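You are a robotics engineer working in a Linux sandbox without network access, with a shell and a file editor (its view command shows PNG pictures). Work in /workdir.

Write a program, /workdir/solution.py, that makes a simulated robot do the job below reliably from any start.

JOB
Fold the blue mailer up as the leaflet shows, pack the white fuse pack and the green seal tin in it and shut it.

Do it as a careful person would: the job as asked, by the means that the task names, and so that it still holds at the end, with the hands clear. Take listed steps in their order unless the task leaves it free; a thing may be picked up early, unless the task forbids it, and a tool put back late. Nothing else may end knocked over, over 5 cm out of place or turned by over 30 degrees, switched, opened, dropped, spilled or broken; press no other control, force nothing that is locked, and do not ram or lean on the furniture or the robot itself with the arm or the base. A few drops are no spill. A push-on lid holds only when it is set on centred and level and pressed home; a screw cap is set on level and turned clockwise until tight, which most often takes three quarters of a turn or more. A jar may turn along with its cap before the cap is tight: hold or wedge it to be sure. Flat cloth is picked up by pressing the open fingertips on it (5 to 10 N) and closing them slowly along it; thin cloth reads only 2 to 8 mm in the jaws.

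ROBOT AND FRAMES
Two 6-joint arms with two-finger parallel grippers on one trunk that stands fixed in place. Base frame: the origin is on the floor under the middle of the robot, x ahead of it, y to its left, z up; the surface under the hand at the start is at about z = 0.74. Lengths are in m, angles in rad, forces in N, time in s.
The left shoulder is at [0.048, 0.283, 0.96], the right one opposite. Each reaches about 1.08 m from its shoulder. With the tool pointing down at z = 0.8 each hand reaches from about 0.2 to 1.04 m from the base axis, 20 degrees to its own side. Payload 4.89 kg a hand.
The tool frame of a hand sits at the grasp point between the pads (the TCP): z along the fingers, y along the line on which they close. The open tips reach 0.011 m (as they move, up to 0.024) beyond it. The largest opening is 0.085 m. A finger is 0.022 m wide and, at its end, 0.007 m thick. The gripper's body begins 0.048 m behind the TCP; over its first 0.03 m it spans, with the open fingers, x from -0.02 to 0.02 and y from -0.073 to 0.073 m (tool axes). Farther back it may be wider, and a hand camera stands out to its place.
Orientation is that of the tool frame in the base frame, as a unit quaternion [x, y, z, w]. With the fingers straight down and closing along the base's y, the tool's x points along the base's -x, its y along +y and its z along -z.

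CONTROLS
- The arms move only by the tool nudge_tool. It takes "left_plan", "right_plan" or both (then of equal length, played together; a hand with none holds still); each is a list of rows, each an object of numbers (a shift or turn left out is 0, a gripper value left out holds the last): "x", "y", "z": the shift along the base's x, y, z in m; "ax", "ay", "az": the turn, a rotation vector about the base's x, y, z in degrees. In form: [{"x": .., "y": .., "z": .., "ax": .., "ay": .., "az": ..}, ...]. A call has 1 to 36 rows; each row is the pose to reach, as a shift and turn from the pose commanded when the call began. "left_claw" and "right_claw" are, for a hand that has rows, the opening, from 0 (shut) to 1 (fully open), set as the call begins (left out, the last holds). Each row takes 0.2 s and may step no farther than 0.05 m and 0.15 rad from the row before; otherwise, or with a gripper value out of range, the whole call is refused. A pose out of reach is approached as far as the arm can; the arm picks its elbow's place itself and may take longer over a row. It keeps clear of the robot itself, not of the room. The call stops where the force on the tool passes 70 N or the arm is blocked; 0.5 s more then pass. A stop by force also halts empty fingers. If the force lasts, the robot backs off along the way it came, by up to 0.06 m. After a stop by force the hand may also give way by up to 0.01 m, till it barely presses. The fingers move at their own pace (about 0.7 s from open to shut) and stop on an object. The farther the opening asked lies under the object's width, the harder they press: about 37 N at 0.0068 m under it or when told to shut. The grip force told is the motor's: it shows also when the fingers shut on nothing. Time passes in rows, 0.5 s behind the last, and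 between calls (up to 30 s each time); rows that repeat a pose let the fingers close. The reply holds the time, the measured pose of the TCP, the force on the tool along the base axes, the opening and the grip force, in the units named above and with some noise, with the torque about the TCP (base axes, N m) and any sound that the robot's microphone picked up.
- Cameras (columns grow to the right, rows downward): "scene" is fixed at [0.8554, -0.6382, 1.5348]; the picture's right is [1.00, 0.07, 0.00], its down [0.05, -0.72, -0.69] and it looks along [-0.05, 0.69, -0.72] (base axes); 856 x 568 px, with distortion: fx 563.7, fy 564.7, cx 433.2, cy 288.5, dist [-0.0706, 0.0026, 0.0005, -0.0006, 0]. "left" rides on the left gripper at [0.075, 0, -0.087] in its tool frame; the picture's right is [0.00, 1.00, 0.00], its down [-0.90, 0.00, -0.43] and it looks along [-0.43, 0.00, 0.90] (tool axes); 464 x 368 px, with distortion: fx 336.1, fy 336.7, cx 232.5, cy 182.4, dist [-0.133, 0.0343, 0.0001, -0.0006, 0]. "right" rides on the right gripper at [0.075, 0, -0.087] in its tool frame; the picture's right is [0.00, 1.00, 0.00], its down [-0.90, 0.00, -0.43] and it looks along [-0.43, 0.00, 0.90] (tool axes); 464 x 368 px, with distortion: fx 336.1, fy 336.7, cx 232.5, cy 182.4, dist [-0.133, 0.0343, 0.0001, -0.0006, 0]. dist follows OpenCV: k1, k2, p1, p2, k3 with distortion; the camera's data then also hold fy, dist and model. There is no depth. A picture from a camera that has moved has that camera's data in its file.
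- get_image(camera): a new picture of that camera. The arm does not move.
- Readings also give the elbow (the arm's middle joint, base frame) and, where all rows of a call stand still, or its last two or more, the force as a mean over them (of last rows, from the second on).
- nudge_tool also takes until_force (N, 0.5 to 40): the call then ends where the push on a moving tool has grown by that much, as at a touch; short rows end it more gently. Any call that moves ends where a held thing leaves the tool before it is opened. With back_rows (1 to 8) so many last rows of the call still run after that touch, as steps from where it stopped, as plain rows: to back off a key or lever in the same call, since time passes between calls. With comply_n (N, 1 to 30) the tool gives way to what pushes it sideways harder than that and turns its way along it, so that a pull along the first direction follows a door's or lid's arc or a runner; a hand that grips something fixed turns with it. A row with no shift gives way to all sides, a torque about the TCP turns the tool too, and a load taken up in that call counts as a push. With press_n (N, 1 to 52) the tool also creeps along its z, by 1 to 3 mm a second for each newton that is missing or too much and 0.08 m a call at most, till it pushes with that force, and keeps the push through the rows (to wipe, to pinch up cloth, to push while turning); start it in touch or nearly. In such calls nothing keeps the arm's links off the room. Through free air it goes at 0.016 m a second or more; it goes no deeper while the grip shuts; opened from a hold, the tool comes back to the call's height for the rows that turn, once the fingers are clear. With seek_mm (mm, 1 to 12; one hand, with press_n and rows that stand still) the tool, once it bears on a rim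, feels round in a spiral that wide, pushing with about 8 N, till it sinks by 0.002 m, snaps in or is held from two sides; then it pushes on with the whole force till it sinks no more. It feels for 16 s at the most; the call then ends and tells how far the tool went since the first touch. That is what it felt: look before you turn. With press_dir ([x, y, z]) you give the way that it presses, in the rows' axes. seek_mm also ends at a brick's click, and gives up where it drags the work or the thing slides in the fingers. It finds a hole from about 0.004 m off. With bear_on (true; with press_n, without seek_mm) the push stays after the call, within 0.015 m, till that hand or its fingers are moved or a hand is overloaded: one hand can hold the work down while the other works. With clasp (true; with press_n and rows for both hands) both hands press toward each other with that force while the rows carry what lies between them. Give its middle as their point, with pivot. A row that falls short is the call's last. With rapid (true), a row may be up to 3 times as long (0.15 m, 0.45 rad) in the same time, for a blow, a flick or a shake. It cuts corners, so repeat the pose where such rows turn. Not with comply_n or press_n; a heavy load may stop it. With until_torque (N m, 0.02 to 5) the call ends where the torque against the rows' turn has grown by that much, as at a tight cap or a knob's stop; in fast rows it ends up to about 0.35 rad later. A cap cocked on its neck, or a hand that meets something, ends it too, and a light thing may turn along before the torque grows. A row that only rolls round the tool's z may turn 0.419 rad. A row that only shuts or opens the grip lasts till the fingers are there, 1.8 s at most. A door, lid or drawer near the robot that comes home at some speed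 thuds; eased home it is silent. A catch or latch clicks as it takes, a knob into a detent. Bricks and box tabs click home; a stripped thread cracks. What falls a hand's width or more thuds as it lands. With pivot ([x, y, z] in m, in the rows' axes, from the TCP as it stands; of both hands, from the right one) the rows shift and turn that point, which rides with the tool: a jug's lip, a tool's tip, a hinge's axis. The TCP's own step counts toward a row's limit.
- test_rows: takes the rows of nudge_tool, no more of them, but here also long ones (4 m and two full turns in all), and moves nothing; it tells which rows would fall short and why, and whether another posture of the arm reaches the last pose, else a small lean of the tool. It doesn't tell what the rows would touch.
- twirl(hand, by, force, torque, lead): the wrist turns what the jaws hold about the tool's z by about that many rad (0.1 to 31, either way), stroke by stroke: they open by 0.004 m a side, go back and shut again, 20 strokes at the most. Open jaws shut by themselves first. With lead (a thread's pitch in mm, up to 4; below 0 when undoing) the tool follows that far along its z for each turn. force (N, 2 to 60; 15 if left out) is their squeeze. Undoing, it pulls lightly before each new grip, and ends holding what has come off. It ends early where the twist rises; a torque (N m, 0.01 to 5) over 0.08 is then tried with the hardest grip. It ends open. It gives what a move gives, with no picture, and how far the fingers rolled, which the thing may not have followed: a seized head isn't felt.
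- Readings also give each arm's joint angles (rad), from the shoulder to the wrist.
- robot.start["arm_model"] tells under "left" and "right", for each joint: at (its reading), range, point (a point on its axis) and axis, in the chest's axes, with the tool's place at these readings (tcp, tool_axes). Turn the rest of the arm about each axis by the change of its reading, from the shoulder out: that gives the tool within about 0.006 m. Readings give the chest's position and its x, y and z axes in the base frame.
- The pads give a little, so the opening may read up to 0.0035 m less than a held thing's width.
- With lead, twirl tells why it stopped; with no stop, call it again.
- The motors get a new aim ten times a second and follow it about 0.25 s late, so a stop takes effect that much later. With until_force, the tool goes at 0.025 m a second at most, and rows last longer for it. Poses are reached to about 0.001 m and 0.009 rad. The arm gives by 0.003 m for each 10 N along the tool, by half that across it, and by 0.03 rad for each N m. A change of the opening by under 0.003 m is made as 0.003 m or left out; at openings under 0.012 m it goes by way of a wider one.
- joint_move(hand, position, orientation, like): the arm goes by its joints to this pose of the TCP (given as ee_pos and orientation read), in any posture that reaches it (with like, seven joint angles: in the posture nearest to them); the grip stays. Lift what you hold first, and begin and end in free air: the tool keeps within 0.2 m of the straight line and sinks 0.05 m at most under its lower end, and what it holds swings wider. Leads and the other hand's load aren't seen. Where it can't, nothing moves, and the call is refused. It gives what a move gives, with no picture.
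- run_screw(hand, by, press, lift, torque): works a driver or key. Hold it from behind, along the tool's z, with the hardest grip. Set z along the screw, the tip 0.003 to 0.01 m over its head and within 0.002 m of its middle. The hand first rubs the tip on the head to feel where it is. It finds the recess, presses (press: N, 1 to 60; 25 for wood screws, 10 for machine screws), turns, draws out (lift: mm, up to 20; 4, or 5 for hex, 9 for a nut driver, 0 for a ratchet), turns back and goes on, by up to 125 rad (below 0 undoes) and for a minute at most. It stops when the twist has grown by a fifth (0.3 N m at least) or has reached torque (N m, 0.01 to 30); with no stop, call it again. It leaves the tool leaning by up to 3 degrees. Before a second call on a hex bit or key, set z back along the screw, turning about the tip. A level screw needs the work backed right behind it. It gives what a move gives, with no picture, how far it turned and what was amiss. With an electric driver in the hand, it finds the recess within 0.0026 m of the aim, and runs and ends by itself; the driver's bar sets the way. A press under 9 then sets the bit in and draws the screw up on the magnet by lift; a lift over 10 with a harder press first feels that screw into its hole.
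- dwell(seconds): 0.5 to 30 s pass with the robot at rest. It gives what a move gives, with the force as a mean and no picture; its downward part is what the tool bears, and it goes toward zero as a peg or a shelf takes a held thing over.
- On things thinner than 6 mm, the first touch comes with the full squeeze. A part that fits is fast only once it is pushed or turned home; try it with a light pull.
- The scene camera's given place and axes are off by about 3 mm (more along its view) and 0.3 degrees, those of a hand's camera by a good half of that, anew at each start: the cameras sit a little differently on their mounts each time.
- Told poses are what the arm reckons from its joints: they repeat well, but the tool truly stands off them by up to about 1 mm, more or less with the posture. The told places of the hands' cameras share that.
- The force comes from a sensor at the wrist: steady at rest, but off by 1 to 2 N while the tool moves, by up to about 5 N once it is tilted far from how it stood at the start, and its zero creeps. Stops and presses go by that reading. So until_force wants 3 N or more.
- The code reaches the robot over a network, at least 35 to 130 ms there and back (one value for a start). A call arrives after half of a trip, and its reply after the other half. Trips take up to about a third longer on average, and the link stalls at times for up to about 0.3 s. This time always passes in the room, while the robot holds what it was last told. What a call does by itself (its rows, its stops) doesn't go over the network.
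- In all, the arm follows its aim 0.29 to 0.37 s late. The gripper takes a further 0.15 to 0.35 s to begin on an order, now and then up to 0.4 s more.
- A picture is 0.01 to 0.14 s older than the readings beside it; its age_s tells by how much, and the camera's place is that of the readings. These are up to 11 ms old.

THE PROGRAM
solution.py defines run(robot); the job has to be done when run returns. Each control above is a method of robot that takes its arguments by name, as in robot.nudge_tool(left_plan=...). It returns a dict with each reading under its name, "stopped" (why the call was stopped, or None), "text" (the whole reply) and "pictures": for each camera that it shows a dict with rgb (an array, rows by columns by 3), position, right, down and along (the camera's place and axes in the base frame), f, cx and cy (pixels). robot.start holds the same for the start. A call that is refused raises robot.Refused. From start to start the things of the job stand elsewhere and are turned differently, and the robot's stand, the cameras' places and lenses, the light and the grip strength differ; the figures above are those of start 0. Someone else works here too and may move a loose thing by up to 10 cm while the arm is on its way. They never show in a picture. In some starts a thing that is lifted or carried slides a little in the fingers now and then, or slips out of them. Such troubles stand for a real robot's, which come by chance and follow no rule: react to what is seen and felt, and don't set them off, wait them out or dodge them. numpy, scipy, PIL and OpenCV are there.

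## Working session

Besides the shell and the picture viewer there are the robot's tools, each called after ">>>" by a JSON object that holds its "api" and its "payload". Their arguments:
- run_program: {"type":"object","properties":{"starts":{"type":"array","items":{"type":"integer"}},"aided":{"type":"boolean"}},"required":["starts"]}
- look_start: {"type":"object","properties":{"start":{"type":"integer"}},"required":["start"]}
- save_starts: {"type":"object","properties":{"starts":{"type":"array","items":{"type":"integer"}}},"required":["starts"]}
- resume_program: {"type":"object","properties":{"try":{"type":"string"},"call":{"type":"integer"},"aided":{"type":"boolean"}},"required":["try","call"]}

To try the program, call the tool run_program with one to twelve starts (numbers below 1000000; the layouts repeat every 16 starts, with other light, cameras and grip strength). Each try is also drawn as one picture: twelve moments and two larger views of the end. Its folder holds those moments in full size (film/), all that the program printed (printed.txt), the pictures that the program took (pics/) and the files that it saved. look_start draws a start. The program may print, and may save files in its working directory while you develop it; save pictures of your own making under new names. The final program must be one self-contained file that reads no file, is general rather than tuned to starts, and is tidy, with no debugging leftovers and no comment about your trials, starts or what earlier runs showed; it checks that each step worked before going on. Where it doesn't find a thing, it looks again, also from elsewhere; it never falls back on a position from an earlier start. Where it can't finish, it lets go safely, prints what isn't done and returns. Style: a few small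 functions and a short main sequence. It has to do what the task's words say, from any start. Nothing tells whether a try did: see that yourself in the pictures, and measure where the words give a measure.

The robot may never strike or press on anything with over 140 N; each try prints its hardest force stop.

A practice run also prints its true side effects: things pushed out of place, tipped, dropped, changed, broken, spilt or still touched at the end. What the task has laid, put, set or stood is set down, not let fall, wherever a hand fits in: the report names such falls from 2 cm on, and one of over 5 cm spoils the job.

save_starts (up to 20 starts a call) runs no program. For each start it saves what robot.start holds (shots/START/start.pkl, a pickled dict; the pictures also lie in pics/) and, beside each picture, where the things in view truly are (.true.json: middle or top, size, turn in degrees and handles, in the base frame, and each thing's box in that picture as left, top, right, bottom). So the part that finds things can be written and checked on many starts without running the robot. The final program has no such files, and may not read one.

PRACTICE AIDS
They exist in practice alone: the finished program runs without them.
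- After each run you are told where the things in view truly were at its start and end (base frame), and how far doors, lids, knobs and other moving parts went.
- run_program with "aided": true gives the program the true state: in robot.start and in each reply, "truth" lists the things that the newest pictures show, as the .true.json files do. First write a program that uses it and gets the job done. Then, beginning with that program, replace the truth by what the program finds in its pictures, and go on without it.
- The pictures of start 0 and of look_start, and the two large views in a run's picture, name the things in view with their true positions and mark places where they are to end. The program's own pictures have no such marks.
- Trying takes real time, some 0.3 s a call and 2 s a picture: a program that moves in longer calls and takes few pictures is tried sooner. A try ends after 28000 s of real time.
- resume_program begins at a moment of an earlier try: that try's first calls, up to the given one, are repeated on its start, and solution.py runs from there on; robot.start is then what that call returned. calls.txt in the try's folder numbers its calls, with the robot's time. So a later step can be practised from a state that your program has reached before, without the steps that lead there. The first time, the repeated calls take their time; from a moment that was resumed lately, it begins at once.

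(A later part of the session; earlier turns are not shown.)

```bash
cd /workdir && ls -la
```

```text
total 204
drwxr-xr-x  8 agent agent  4096 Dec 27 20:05 .
drwxr-xr-x 22 root  root   4096 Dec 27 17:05 ..
drwxr-xr-x  2 agent agent  4096 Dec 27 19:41 __pycache__
-rw-r--r--  1 agent agent  3108 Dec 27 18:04 cage.py
-rw-r--r--  1 agent agent  2018 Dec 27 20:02 cal.py
-rw-r--r--  1 agent agent  3954 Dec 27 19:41 collect.py
-rw-r--r--  1 agent agent  6097 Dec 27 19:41 core.py
-rw-r--r--  1 agent agent  3954 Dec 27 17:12 dev.py
-rw-r--r--  1 agent agent  1926 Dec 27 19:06 devr.py
-rw-r--r--  1 agent agent   451 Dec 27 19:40 dl.py
-rw-r--r--  1 agent agent  1429 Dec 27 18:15 drag.py
-rw-r--r--  1 agent agent  1521 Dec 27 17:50 ds.py
-rw-r--r--  1 agent agent  4430 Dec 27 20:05 eyes.py
-rw-r--r--  1 agent agent   117 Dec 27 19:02 flt.sh
-rw-r--r--  1 agent agent  8010 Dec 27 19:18 fold.py
-rw-r--r--  1 agent agent   977 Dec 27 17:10 geo.py
-rw-r--r--  1 agent agent   972 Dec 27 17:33 grip_view.py
-rw-r--r--  1 agent agent  1299 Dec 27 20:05 it.py
-rw-r--r--  1 agent agent  1722 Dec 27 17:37 kin.py
-rw-r--r--  1 agent agent  1063 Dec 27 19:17 lay.py
-rw-r--r--  1 agent agent  5391 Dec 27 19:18 lid.py
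-rw-r--r--  1 agent agent  4625 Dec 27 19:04 lid_A.py
-rw-r--r--  1 agent agent  4403 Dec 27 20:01 mailer.py
-rw-r--r--  1 agent agent  1609 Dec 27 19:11 pack.py
drwxr-xr-x  2 agent agent  4096 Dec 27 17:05 pics
drwxr-xr-x 49 agent agent  4096 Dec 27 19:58 runs
drwxr-xr-x 18 agent agent  4096 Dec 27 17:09 shots
-rw-r--r--  1 agent agent 12229 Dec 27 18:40 sim.py
-rw-r--r--  1 agent agent   512 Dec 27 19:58 solution.py
drwxr-xr-x  3 agent agent  4096 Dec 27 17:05 start0
-rw-r--r--  1 agent agent  1170 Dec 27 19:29 stub.py
-rw-r--r--  1 agent agent   498 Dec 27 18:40 t.py
-rw-r--r--  1 agent agent   297 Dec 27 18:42 t2.py
-rw-r--r--  1 agent agent   306 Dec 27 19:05 t3.py
-rw-r--r--  1 agent agent   399 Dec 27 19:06 t4.py
-rw-r--r--  1 agent agent   626 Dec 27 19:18 t5.py
-rw-r--r--  1 agent agent   299 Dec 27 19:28 t6.py
drwxr-xr-x  2 agent agent  4096 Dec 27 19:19 view
-rw-r--r--  1 agent agent  1174 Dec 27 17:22 vis.py
-rw-r--r--  1 agent agent  1516 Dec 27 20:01 vt.py
```

```bash
cd /workdir && cat core.py && cat drag.py
```

```text
import re

import numpy as np
from scipy.spatial.transform import Rotation

TABLE_Z = 740.0
HANDS = ("left", "right")
SIDE = {"left": -1, "right": 1}
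OTHER = {"left": "right", "right": "left"}
OPEN = 85.0


class Trouble(Exception):
    """A step did not work out."""


def vec(*a):
    return np.array(a, float)


def unit(v):
    return np.asarray(v, float) / np.linalg.norm(v)


def sin(deg):
    return np.sin(np.radians(deg))


def cos(deg):
    return np.cos(np.radians(deg))


def turn(axis, deg):
    return Rotation.from_rotvec(unit(axis) * np.radians(deg))


def tool(z, camera):
    """Orientation with the fingers along z and the hand's camera on the side of `camera`."""
    z = unit(z)
    y = unit(np.cross(z, camera))
    return Rotation.from_matrix(np.c_[np.cross(y, z), y, z])


def tip_length(width):
    """How far the fingertips reach beyond the TCP at this opening."""
    return np.sqrt(57.0 ** 2 - (width / 2 - 6.3) ** 2) - 32.5


def at(tip, rot, width=0.0):
    """TCP pose that puts the point between the fingertips at `tip`."""
    return vec(*tip) - rot.apply([0, 0, tip_length(width)]), rot


def tip_of(pose, width=0.0):
    return pose[0] + pose[1].apply([0, 0, tip_length(width)]), pose[1]


def raised(pose, by):
    return pose[0] + [0, 0, by], pose[1]


class Arms:
    """Both hands, driven in mm in a frame that lies on the table (by default the mailer's)."""

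    def __init__(self, robot):
        self.robot = robot
        self.reply = robot.start if "left_ee_pos" in robot.start else robot.dwell(seconds=0.5)
        self.aim = {h: self.measured(h) for h in HANDS}
        self.set_frame(0, 0, 0)

    def set_frame(self, x, y, yaw):
        self.origin, self.axes = vec(x, y, TABLE_Z), turn([0, 0, 1], yaw)

    def measured(self, hand):
        return 1000 * vec(*self.reply[hand + "_ee_pos"]), Rotation.from_quat(self.reply[hand + "_orientation"])

    def local(self, pose):
        return self.axes.inv().apply(pose[0] - self.origin), self.axes.inv() * pose[1]

    def pose(self, hand):
        return self.local(self.aim[hand])

    def width(self, hand):
        return 1000 * self.reply[hand + "_grip_width"]

    def force(self, hand):
        return self.axes.inv().apply(self.reply[hand + "_contact_force"])

    def rows(self, paths, speed, spin):
        """Split paths of equal length into steps that both hands take together."""
        last, rows = {h: self.aim[h] for h in paths}, []
        for poses in zip(*paths.values()):
            goal = {h: (self.origin + self.axes.apply(p), self.axes * r) for h, (p, r) in zip(paths, poses)}
            way = {h: (goal[h][0] - last[h][0], (goal[h][1] * last[h][1].inv()).as_rotvec()) for h in paths}
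            n = int(max(max(np.linalg.norm(d) / speed, np.degrees(np.linalg.norm(w)) / spin) for d, w in way.values()) * 5) + 1
            rows += [{h: (last[h][0] + d * k / n, Rotation.from_rotvec(w * k / n) * last[h][1]) for h, (d, w) in way.items()}
                     for k in range(1, n + 1)]
            last = goal
        return rows

    def play(self, rows, widths, options):
        """One call of the robot. Returns how many rows are done and why it stopped, if it did."""
        args = {h + "_claw": float(w / OPEN) for h, w in widths.items()}
        for h in rows[0]:
            p0, r0 = self.aim[h]
            steps = [np.r_[(row[h][0] - p0) / 1000, (row[h][1] * r0.inv()).as_rotvec(degrees=True)] for row in rows]
            args[h + "_plan"] = [dict(zip(("x", "y", "z", "ax", "ay", "az"), s.tolist())) for s in steps]
        self.reply = self.robot.nudge_tool(**args, **options)
        stop = self.reply["stopped"] or next((f"{k}: {v}" for k, v in self.reply.items() if "out of reach" in k), None)
        if not stop:
            self.aim.update(rows[-1])
            return len(rows), None
        self.aim = {h: self.measured(h) for h in HANDS}
        row = re.search(r"row (\d+)", stop)
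        return int(row.group(1)) - 1 if row else 0, stop

    def move(self, paths, speed=200, spin=40, widths=None, **options):
        """Follow a list of poses with each hand (mm/s, deg/s). Returns why it stopped early, or None."""
        n = max(map(len, paths.values()))
        rows = self.rows({h: p + p[-1:] * (n - len(p)) for h, p in paths.items()}, speed, spin)
        standing = dict(self.aim)
        while rows:
            done, stop = self.play(rows[:36], widths or {}, options)
            rows = rows[done:]
            if stop and "left the tool" not in stop:
                print('   STOP', stop[:200]) if 'until_force' not in options else 0
                return stop
            if stop:
                print('   (resumed)')
                rows = [standing | row for row in rows]
                rows = self.rows({h: [self.local(rows[0][h])] for h in HANDS}, speed, spin) + rows[1:]
        return None

    def go(self, hand, *poses, width=None, **how):
        return self.move({hand: list(poses)}, widths=None if width is None else {hand: width}, **how)

    def shifted(self, hand, by):
        p, r = self.pose(hand)
        return p + by, r

    def shift(self, hand, by, **how):
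        return self.go(hand, self.shifted(hand, by), **how)

    def grip(self, widths):
        """Set the openings and wait for the fingers."""
        self.move({h: [self.pose(h)] * 4 for h in widths}, widths=widths)

    def wait(self, seconds):
        self.reply = self.robot.dwell(seconds=seconds)

    def press(self, poses, force=20.0):
        """Bring the fingers down to poses that touch something, and lean on it."""
        self.move({h: [(p + [0, 0, 6], r)] for h, (p, r) in poses.items()}, speed=100)
        free = {h: self.force(h)[2] for h in poses}
        self.move({h: [(p - [0, 0, force / 4], r)] for h, (p, r) in poses.items()}, speed=20)
        for _ in range(3):
            missing = {h: force - (self.force(h)[2] - free[h]) for h in poses}
            if max(map(abs, missing.values())) < 4:
                break
            self.move({h: [self.shifted(h, [0, 0, -np.clip(m / 3, -4, 4)])] for h, m in missing.items()}, speed=20)
from core import *
import fold
ARM_BASE = {"left": vec(60, 420), "right": vec(60, -420)}
PIVOT = vec(0, 55)


def wrap(deg):
    return (deg + 180) % 360 - 180


def spun(v, deg):
    return turn([0, 0, 1], deg).apply([v[0], v[1], 0])[:2]


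def stand_by(arms):
    arms.set_frame(0, 0, 0)
    arms.move({h: [at([560, -SIDE[h] * 220, 190], tool([0, 0, -1], [-1, 0, 0]))] for h in HANDS})


def drag_blank(arms, centre, shift, angle, force=16, speed=50):
    """Press on the blank either side of `centre` and move the two fingers as one."""
    def poses(k, z):
        out = {}
        for h in HANDS:
            xy = centre + k * shift + spun([0, -SIDE[h] * 100], (k - 0.5) * angle)
            away = unit(xy - ARM_BASE[h])
            rot = tool([*away * sin(12), -cos(12)], [*-away, 0])
            out[h] = at(vec(*xy, z) - rot.apply([11, 0, 0]) * [0, 0, 1], rot)
        return out

    arms.set_frame(0, 0, 0)
    arms.move({h: [p] for h, p in poses(0, 50).items()}, widths={"left": 0, "right": 0})
    arms.press(poses(0, 3), force)
    sink = {h: arms.pose(h)[0] - p[0] for h, p in poses(0, 3).items()}
    way = [poses(k, 3) for k in np.linspace(0, 1, int(abs(angle) / 10) + 2)]
    arms.move({h: [(w[h][0] + sink[h], w[h][1]) for w in way] for h in HANDS}, speed=speed)
    fold.note('dragged')
    arms.move({h: [p] for h, p in poses(1, 8).items()}, speed=40)
    arms.move({h: [p] for h, p in poses(1, 50).items()})
```

```bash
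cd /workdir && cat fold.py && cat pack.py && cat lid.py
```

```text
from core import *
EDGE_Y = -20.0
note = lambda *a, **k: None

DOWN = tool([0, 0, -1], [0, -1, 0])


def from_front(lean):
    return tool([0, sin(lean), -cos(lean)], [0, -1, -1])


def from_side(hand, lean, camera=(0, -1, 0)):
    return tool([-SIDE[hand] * sin(lean), 0, -cos(lean)], camera)


def rest_pose(hand):
    return at([SIDE[hand] * 190, -105, 290], turn([0, 0, 1], SIDE[hand] * 57) * from_front(30))


def rest(arms):
    arms.move({h: [rest_pose(h)] for h in HANDS}, widths={h: 0 for h in HANDS})


def on_wall(end, angle, x, up, out):
    """A point `up` the front (end=-1) or back (end=1) wall and `out` from its middle plane."""
    return vec(x, end * (59 + up * cos(angle) + out * sin(angle)), 1.5 + up * sin(angle) - out * cos(angle))


def pressing(x, y, rot, z=3.0):
    """The leaning fingertips' lowest edge on the card."""
    return at(vec(x, y, z) - rot.apply([11, 0, 0]) * [0, 0, 1], rot)


def fold_back_wall(arms):
    def seesaw(tilt):
        return pressing(30, EDGE_Y - 63 * cos(tilt), from_front(58), 3 - 68 * sin(tilt))

    def scoop(angle, away=0):
        x, up, out, lean, back = (np.interp(angle, (40, 70, 90, 120, 140, 157), v) for v in (
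            (118, 116, 105, 80, 75, 72), (130, 130, 122, 92, 62, 48), (12, 12, 11, 9, 7, 6), (68, 64, 55, 42, 32, 25), (0, 25, 35, 30, 22, 18)))
        rot = tool([-sin(lean), -cos(lean) * sin(back), -cos(lean) * cos(back)], [0, -sin(angle), cos(angle)])
        return at(on_wall(1, angle, x + away, up, out), rot)

    side = scoop(0)[1]
    arms.move({"left": [raised(seesaw(0), 60), raised(seesaw(0), 6)],
               "right": [at([200, 190, 90], side), at([175, 190, 17], side)]}, widths={"left": 0, "right": 0})
    arms.go("left", *map(seesaw, (0, 4, 8, 12)), speed=20)
    note('seesaw')
    arms.go("right", at([118, 190, 17], side), at([118, 190, 22], side), speed=50)
    note('under')
    hold = pressing(30, 2, from_front(65))
    arms.go("left", seesaw(6), seesaw(-10), raised(hold, 30), speed=50)
    note('off')
    arms.press({"left": hold}, 22)
    note('held')
    arms.go("right", *map(scoop, range(20, 101, 10)), speed=70)
    note('raised')
    arms.go("right", *map(scoop, range(105, 136, 5)), speed=50)
    note('135')
    arms.go("right", *map(scoop, range(140, 159, 6)), speed=25)
    note('over')
    arms.wait(12)
    note('set')
    arms.go("right", *map(scoop, range(150, 69, -10)), scoop(70, 80), speed=100)
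    arms.shift("left", [0, 0, 15], speed=30)
    arms.move({"left": [arms.shifted("left", [0, -50, 80]), rest_pose("left")], "right": [raised(scoop(70, 110), 40), rest_pose("right")]})
    note('back wall')


def hold_base(arms, hand, x, y, rot=None):
    rot = turn([0, 0, 1], SIDE[hand] * 45) * from_front(14) if rot is None else rot
    arms.go(hand, pressing(x, -8, rot, 110), pressing(x, -8, rot, 30), width=0)
    arms.press({hand: pressing(x, y, rot)}, 22)


def leave_base(arms, hand):
    arms.shift(hand, [0, 0, 14], speed=30)
    (x, _, _), rot = tip_of(arms.pose(hand))
    arms.go(hand, pressing(x, -8, rot, 30), pressing(x, -8, rot, 110), rest_pose(hand))


def fold_front_wall(arms):
    front, steep = from_front(55), from_front(40)

    def push(angle):
        return at(on_wall(-1, angle, 38, 50, 5), front)

    hold_base(arms, "left", -28, 28, from_front(12))
    arms.go("right", at([38, -137, 50], steep), at([38, -137, -24], steep), at([38, -108, -26], front), width=0, speed=100)
    note('below')
    arms.go("right", *map(push, range(0, 141, 10)), speed=40)
    arms.go("right", *map(push, (146, 152, 157)), speed=20)
    note('over')
    arms.wait(12)
    note('set')
    arms.go("right", *map(push, range(150, 59, -10)), at([38, -110, 100], steep), speed=80)
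    arms.go("right", rest_pose("right"))
    leave_base(arms, "left")
    note('front wall')


def fold_ear(arms, hand, end, wall=86):
    g = SIDE[hand]

    def push(angle):
        rot = turn([0, 0, 1], g * end * np.interp(angle, (0, 150), (10, -25))) * from_side(hand, 52)
        return at(on_wall(end, wall, g * (95 + 44 * cos(angle) + 5 * sin(angle)), 18, 12 * cos(angle) - 44 * sin(angle)), rot)

    start = push(-45)
    arms.go(hand, (start[0] + [g * 65, -end * 30, 45], start[1]), (start[0] + [g * 45, 0, 10], start[1]), start, speed=150)
    arms.go(hand, *map(push, range(-30, 46, 15)), speed=50)
    note('ear 45')
    arms.go(hand, *map(push, range(60, 91, 15)), speed=50)
    note('ear 90')
    arms.go(hand, *map(push, range(100, 161, 10)), speed=40)
    note('ear over')
    arms.wait(5)
    arms.go(hand, *map(push, range(150, 59, -30)), at([g * 190, 0, 60], from_side(hand, 52)), speed=100)
    note('ear')


def fold_ears(arms, hand):
    g = SIDE[hand]
    hold_base(arms, OTHER[hand], -g * 35, 5)
    arms.go(hand, at([g * 200, 0, 80], from_side(hand, 52)), width=0)
    fold_ear(arms, hand, 1)
    fold_ear(arms, hand, -1)
    arms.go(hand, rest_pose(hand))
    leave_base(arms, OTHER[hand])


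def right_walls(arms, hand):
    """Folding the ears leaves the front and back walls leaning out: push them upright again."""
    x = SIDE[hand] * 60
    hold_base(arms, OTHER[hand], -SIDE[hand] * 35, 5)
    arms.go(hand, at([x, 20, 270], DOWN), at([x, 180, 270], DOWN), at([x, 180, 205], DOWN))
    arms.go(hand, at([x, 66, 212], DOWN), speed=60)
    note('upright')
    arms.go(hand, at([x, 120, 212], DOWN), at([x, 120, 270], DOWN), at([x, -20, 270], DOWN), at([x, -110, 90], DOWN), at([x, -110, 40], DOWN))
    arms.go(hand, at([x, -71, 42], DOWN), speed=40)
    note('upright')
    arms.go(hand, at([x, -105, 42], DOWN), at([x, -105, 100], DOWN), rest_pose(hand))
    leave_base(arms, OTHER[hand])


def fold_side_wall(arms, hand):
    g = SIDE[hand]
    scoop = turn([0, 0, 1], -g * 35) * from_side(hand, 62)

    def lift(angle):
        rot = turn([0, 0, 1], -g * np.interp(angle, (10, 50), (35, 0))) * from_side(hand, 62)
        y, up = np.interp(angle, (15, 50), (-52, -10)), np.interp(angle, (30, 70), (112, 90))
        return at([g * (98.3 + up * cos(angle) + 12 * sin(angle)), y, 1.5 + up * sin(angle) - 12 * cos(angle)], rot)

    def roll(angle):
        """The inner finger leads the inner wall round; the outer one stays outside the outer wall."""
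        lean, along = np.interp(angle, (0, 90, 160), (62, 30, 0)), np.interp(angle, (90, 135, 158), (52, 48, 56))
        hinge = np.interp(angle, (0, 90, 180), (98.3, 95, 91.4)), np.interp(angle, (0, 90, 180), (70, 68, 64.5))
        x = hinge[0] - along * sin(angle) + 1.5 * cos(angle)
        z = hinge[1] + along * cos(angle) + 1.5 * sin(angle)
        width = 66 if angle <= 90 else (100 - x) / cos(lean)
        return at(vec(g * x, -10, z) - width / 2 * vec(-g * cos(lean), 0, sin(lean)), from_side(hand, lean), width), width

    hold_base(arms, OTHER[hand], -g * 35, 5)
    arms.go(hand, at([g * 250, -95, 40], scoop), at([g * 240, -75, -8], scoop), lift(-5), speed=120, width=0)
    note('below')
    arms.go(hand, *map(lift, range(0, 41, 10)), speed=60)
    note('40')
    arms.go(hand, *map(lift, range(50, 81, 10)), speed=60)
    note('80')
    start = roll(0)[0]
    arms.go(hand, (start[0] + [g * 25, 0, -8], start[1]), speed=60)
    arms.go(hand, start, width=66, speed=40)
    note('opened')
    for a in (30, 60, 90):
        arms.go(hand, roll(a - 15)[0], roll(a)[0], speed=50, spin=25)
        note(f'r{a}')
    for a in (115, 135, 147, 158):
        pose, width = roll(a)
        arms.go(hand, pose, width=width, speed=40, spin=25)
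        note(f'r{a}')
    for width in (22, 14, 0):
        arms.go(hand, at([g * (100 - max(width, 10) / 2), -10, 12], DOWN, width), width=width, speed=10)
    arms.shift(hand, [0, 0, -4], speed=10)
    note('pinch')
    arms.grip({hand: 25})
    arms.shift(hand, [0, 0, 75])
    arms.grip({hand: 0})
    arms.go(hand, at([g * 92, -10, 70], DOWN), speed=60)
    arms.go(hand, at([g * 92, -10, 62], DOWN), speed=15)
    note('pressed')
    arms.go(hand, arms.shifted(hand, [0, 0, 40]), rest_pose(hand))
    leave_base(arms, OTHER[hand])
    note('side wall')
from core import *
from fold import DOWN, from_front, rest_pose
import fold
note = lambda t: fold.note(t)


def pick(arms, hand, x, y, heading, size):
    """Lift the thing at (x, y) of the arms' frame, the jaws closing across `heading`."""
    rot = turn([0, 0, 1], heading - 90) * from_front(10)
    arms.go(hand, at([x, y, 110], rot, size), at([x, y, 40], rot, size), width=size + 26)
    arms.go(hand, at([x, y, 6.5], rot, size), speed=60)
    arms.grip({hand: 0})
    note(f'gripped {arms.width(hand):.1f}')
    arms.shift(hand, [0, 0, 25], speed=60)


def put(arms, hand, x, y, size):
    rot = from_front(10)
    g = SIDE[hand]
    tip, held = tip_of(arms.pose(hand), size)
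    aside = g * max(g * tip[0], 255)
    arms.go(hand, at([aside, tip[1], tip[2]], held, size), at([g * 255, min(tip[1], 60), 32], rot, size), at([g * 200, -12, 32], rot, size), at([g * 165, -12, 84], rot, size), speed=120)
    arms.go(hand, at([x, -12, 84], rot, size), at([x, y, 78], rot, size), speed=120)
    stop = arms.go(hand, at([x, y, 6], rot, size), speed=25, until_force=3)
    print(stop, tip_of(arms.pose(hand), size)[0])
    note('put')
    arms.grip({hand: size + 6})
    arms.shift(hand, [0, 0, 24], speed=60)


def slide_pack(arms):
    rot = from_front(10)
    arms.grip({"left": 0})
    arms.go("left", at([16, 2, 34], rot), at([16, 2, 9], rot), speed=60)
    arms.go("left", at([-16, 2, 9], rot), speed=30)
    note('slid')
    arms.go("left", at([-6, 2, 12], rot), speed=60)


def leave_box(arms, hand):
    arms.go(hand, arms.shifted(hand, [0, -5, 45]), arms.shifted(hand, [0, -40, 110]), rest_pose(hand))
from core import *
from fold import DOWN, from_front, from_side, rest_pose
import fold
note = lambda t: fold.note(t)
LID_HINGE = vec(0, 60.5, 64.5)
LID_LENGTH = 114.7
LID_OPEN = -2.0


def about(pose, point, axis, deg):
    spin = turn(axis, deg)
    return point + spin.apply(pose[0] - point), spin * pose[1]


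def backed(pose, by):
    return pose[0] - pose[1].apply([0, 0, by]), pose[1]


def with_lid(pose, angle):
    """A pose given from the upright lid's hinge, when the lid leans forward by `angle`."""
    return about((pose[0] + LID_HINGE, pose[1]), LID_HINGE, [1, 0, 0], angle)


def push_in(arms, hand, by):
    """Push the box back from the table's edge with two fingers on its front wall."""
    rot = from_front(20)
    arms.go(hand, at([0, -100, 90], rot, 70), at([0, -85, 18], rot, 70), width=70)
    arms.go(hand, at([0, -71 + by, 18], rot, 70), speed=40)
    arms.go(hand, arms.shifted(hand, [0, -20, 0]), arms.shifted(hand, [0, -40, 70]), rest_pose(hand))
    note('pushed in')


def on_lid(hand, x, up, lean=20):
    """The jaws round the upright lid from above, their tips `up` from its hinge."""
    rot = tool([-SIDE[hand] * sin(lean), 0, -cos(lean)], [SIDE[hand], 0, 0])
    return at([x, 0, up], rot, 3)


def take_edge(arms, hand, pose, depth):
    arms.go(hand, backed(pose, depth + 20), width=40)
    arms.go(hand, pose, speed=80)
    arms.grip({hand: 0})


def leave_edge(arms, hand, depth):
    arms.grip({hand: 30})
    arms.go(hand, backed(arms.pose(hand), depth + 20), speed=100)


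def fold_wing(arms, hand):
    g, holder = SIDE[hand], OTHER[hand]

    def push(angle):
        rot = turn([0, 0, 1], g * np.interp(angle, (0, 150), (10, -25))) * from_side(hand, 52)
        return with_lid(at([g * (87 + 44 * cos(angle) + 5 * sin(angle)), 12 * cos(angle) - 44 * sin(angle), 60], rot), LID_OPEN)

    start = push(-45)
    arms.move({holder: [at([-g * 120, -20, 290], DOWN)], hand: [at([g * 230, 20, 170], from_side(hand, 52))]}, widths={hand: 0})
    take_edge(arms, holder, with_lid(on_lid(holder, g * 25, LID_LENGTH - 8, 10), LID_OPEN), 63)
    note('lid held')
    arms.go(hand, (start[0] + [g * 65, -30, 25], start[1]), (start[0] + [g * 45, 0, 10], start[1]), start, speed=150)
    arms.go(hand, *map(push, range(-30, 91, 15)), speed=50)
    note('wing 90')
    arms.go(hand, *map(push, (100, 110, 120, 130, 140, 146, 151)), speed=40)
    note('wing over')
    arms.wait(5)
    arms.go(hand, *map(push, range(150, 59, -30)), at([g * 190, 0, 160], from_side(hand, 52)), speed=100)
    leave_edge(arms, holder, 63)
    arms.move({holder: [at([-g * 120, -20, 290], DOWN), rest_pose(holder)], hand: [rest_pose(hand)]})
    note('wing')


def hold_box(arms):
    """Two left fingertips bear on the outer edge of the left side wall."""
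    pose = at([-101.5, 0, 65.5], tool([sin(20), 0, -cos(20)], [-1, 0, 0]), 60)
    arms.go("left", backed(pose, 90), backed(pose, 25), width=60)
    arms.press({"left": pose}, 24)


def fold_tuck(arms):
    def bent(tuck, lid=LID_OPEN):
        return with_lid(about(on_lid("right", 25, LID_LENGTH + 24, 15), vec(0, 0, LID_LENGTH), [1, 0, 0], tuck), lid)

    arms.go("right", at([120, -20, 290], DOWN))
    take_edge(arms, "right", bent(0), 35)
    note('tuck taken')
    arms.go("right", *(bent(a, LID_OPEN - a / 16) for a in range(10, 101, 10)), spin=25)
    note('tuck 100')
    arms.wait(3)
    arms.go("right", bent(75, -5), bent(50), *(bent(np.interp(a, (0, 52), (50, 35)), a) for a in range(2, 53, 10)), spin=25, speed=60)
    note('lid 55')
    arms.go("right", bent(42, 42), bent(48, 33), bent(52, 27), spin=25, speed=60)
    leave_edge(arms, "right", 35)
    note('tuck')


def straddle(lid, tuck, back, front):
    """Pose and opening with one fingertip on the lid and one on the tuck flap, so far from their crease."""
    tips = [with_lid((p, DOWN), lid)[0] for p in (
        vec(0, 1.5, LID_LENGTH - back), vec(0, 0, LID_LENGTH) + turn([1, 0, 0], tuck).apply([0, 1.5, front]))]
    span = tips[0] - tips[1]
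    width = np.linalg.norm(span)
    return at(np.mean(tips, 0), tool([0, span[2], -span[1]], [1, 0, 0]), width), width


def shut_lid(arms):
    """One finger brings the lid down while the other bends the tuck flap in behind the front wall."""
    pose, width = straddle(28, 62, 12, 46)
    arms.go("right", arms.shifted("right", [0, 0, 60]), raised(pose, 50), raised(pose, 12), width=width)
    for key in ((28, 62, 12, 46), (38, 70, 15, 44), (48, 82, 21, 42), (52, 98, 28, 39), (54, 116, 32, 36)):
        pose, width = straddle(*key)
        arms.go("right", pose, width=width, speed=30, spin=20)
        note(str(key[:2]))
    arms.go("right", *(straddle(a, 116, 32, 36)[0] for a in (58, 62)), speed=25)
    note('62')
    arms.go("right", *(straddle(a, 116, 32, 36)[0] for a in (66, 69)), speed=25)
    note('69')

    def down(lid, lean=0):
        tip, _ = with_lid((vec(0, 1.5, LID_LENGTH - 17), DOWN), lid)
        return at(tip - width / 2 * vec(0, cos(lean), sin(lean)), tool([0, sin(lean), -cos(lean)], [1, 0, 0]), width)

    arms.go("right", down(71, 20), down(74), speed=25)
    note('74')
    arms.go("right", *map(down, (80, 86, 90, 93)), speed=25)
    note('shut')
    arms.wait(10)
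    arms.shift("right", [0, 0, 12], speed=20)
    arms.shift("left", [-3, 0, 14], speed=20)
    arms.move({h: [arms.shifted(h, [SIDE[h] * 30, 0, 80]), rest_pose(h)] for h in HANDS})
    note('lid')
```

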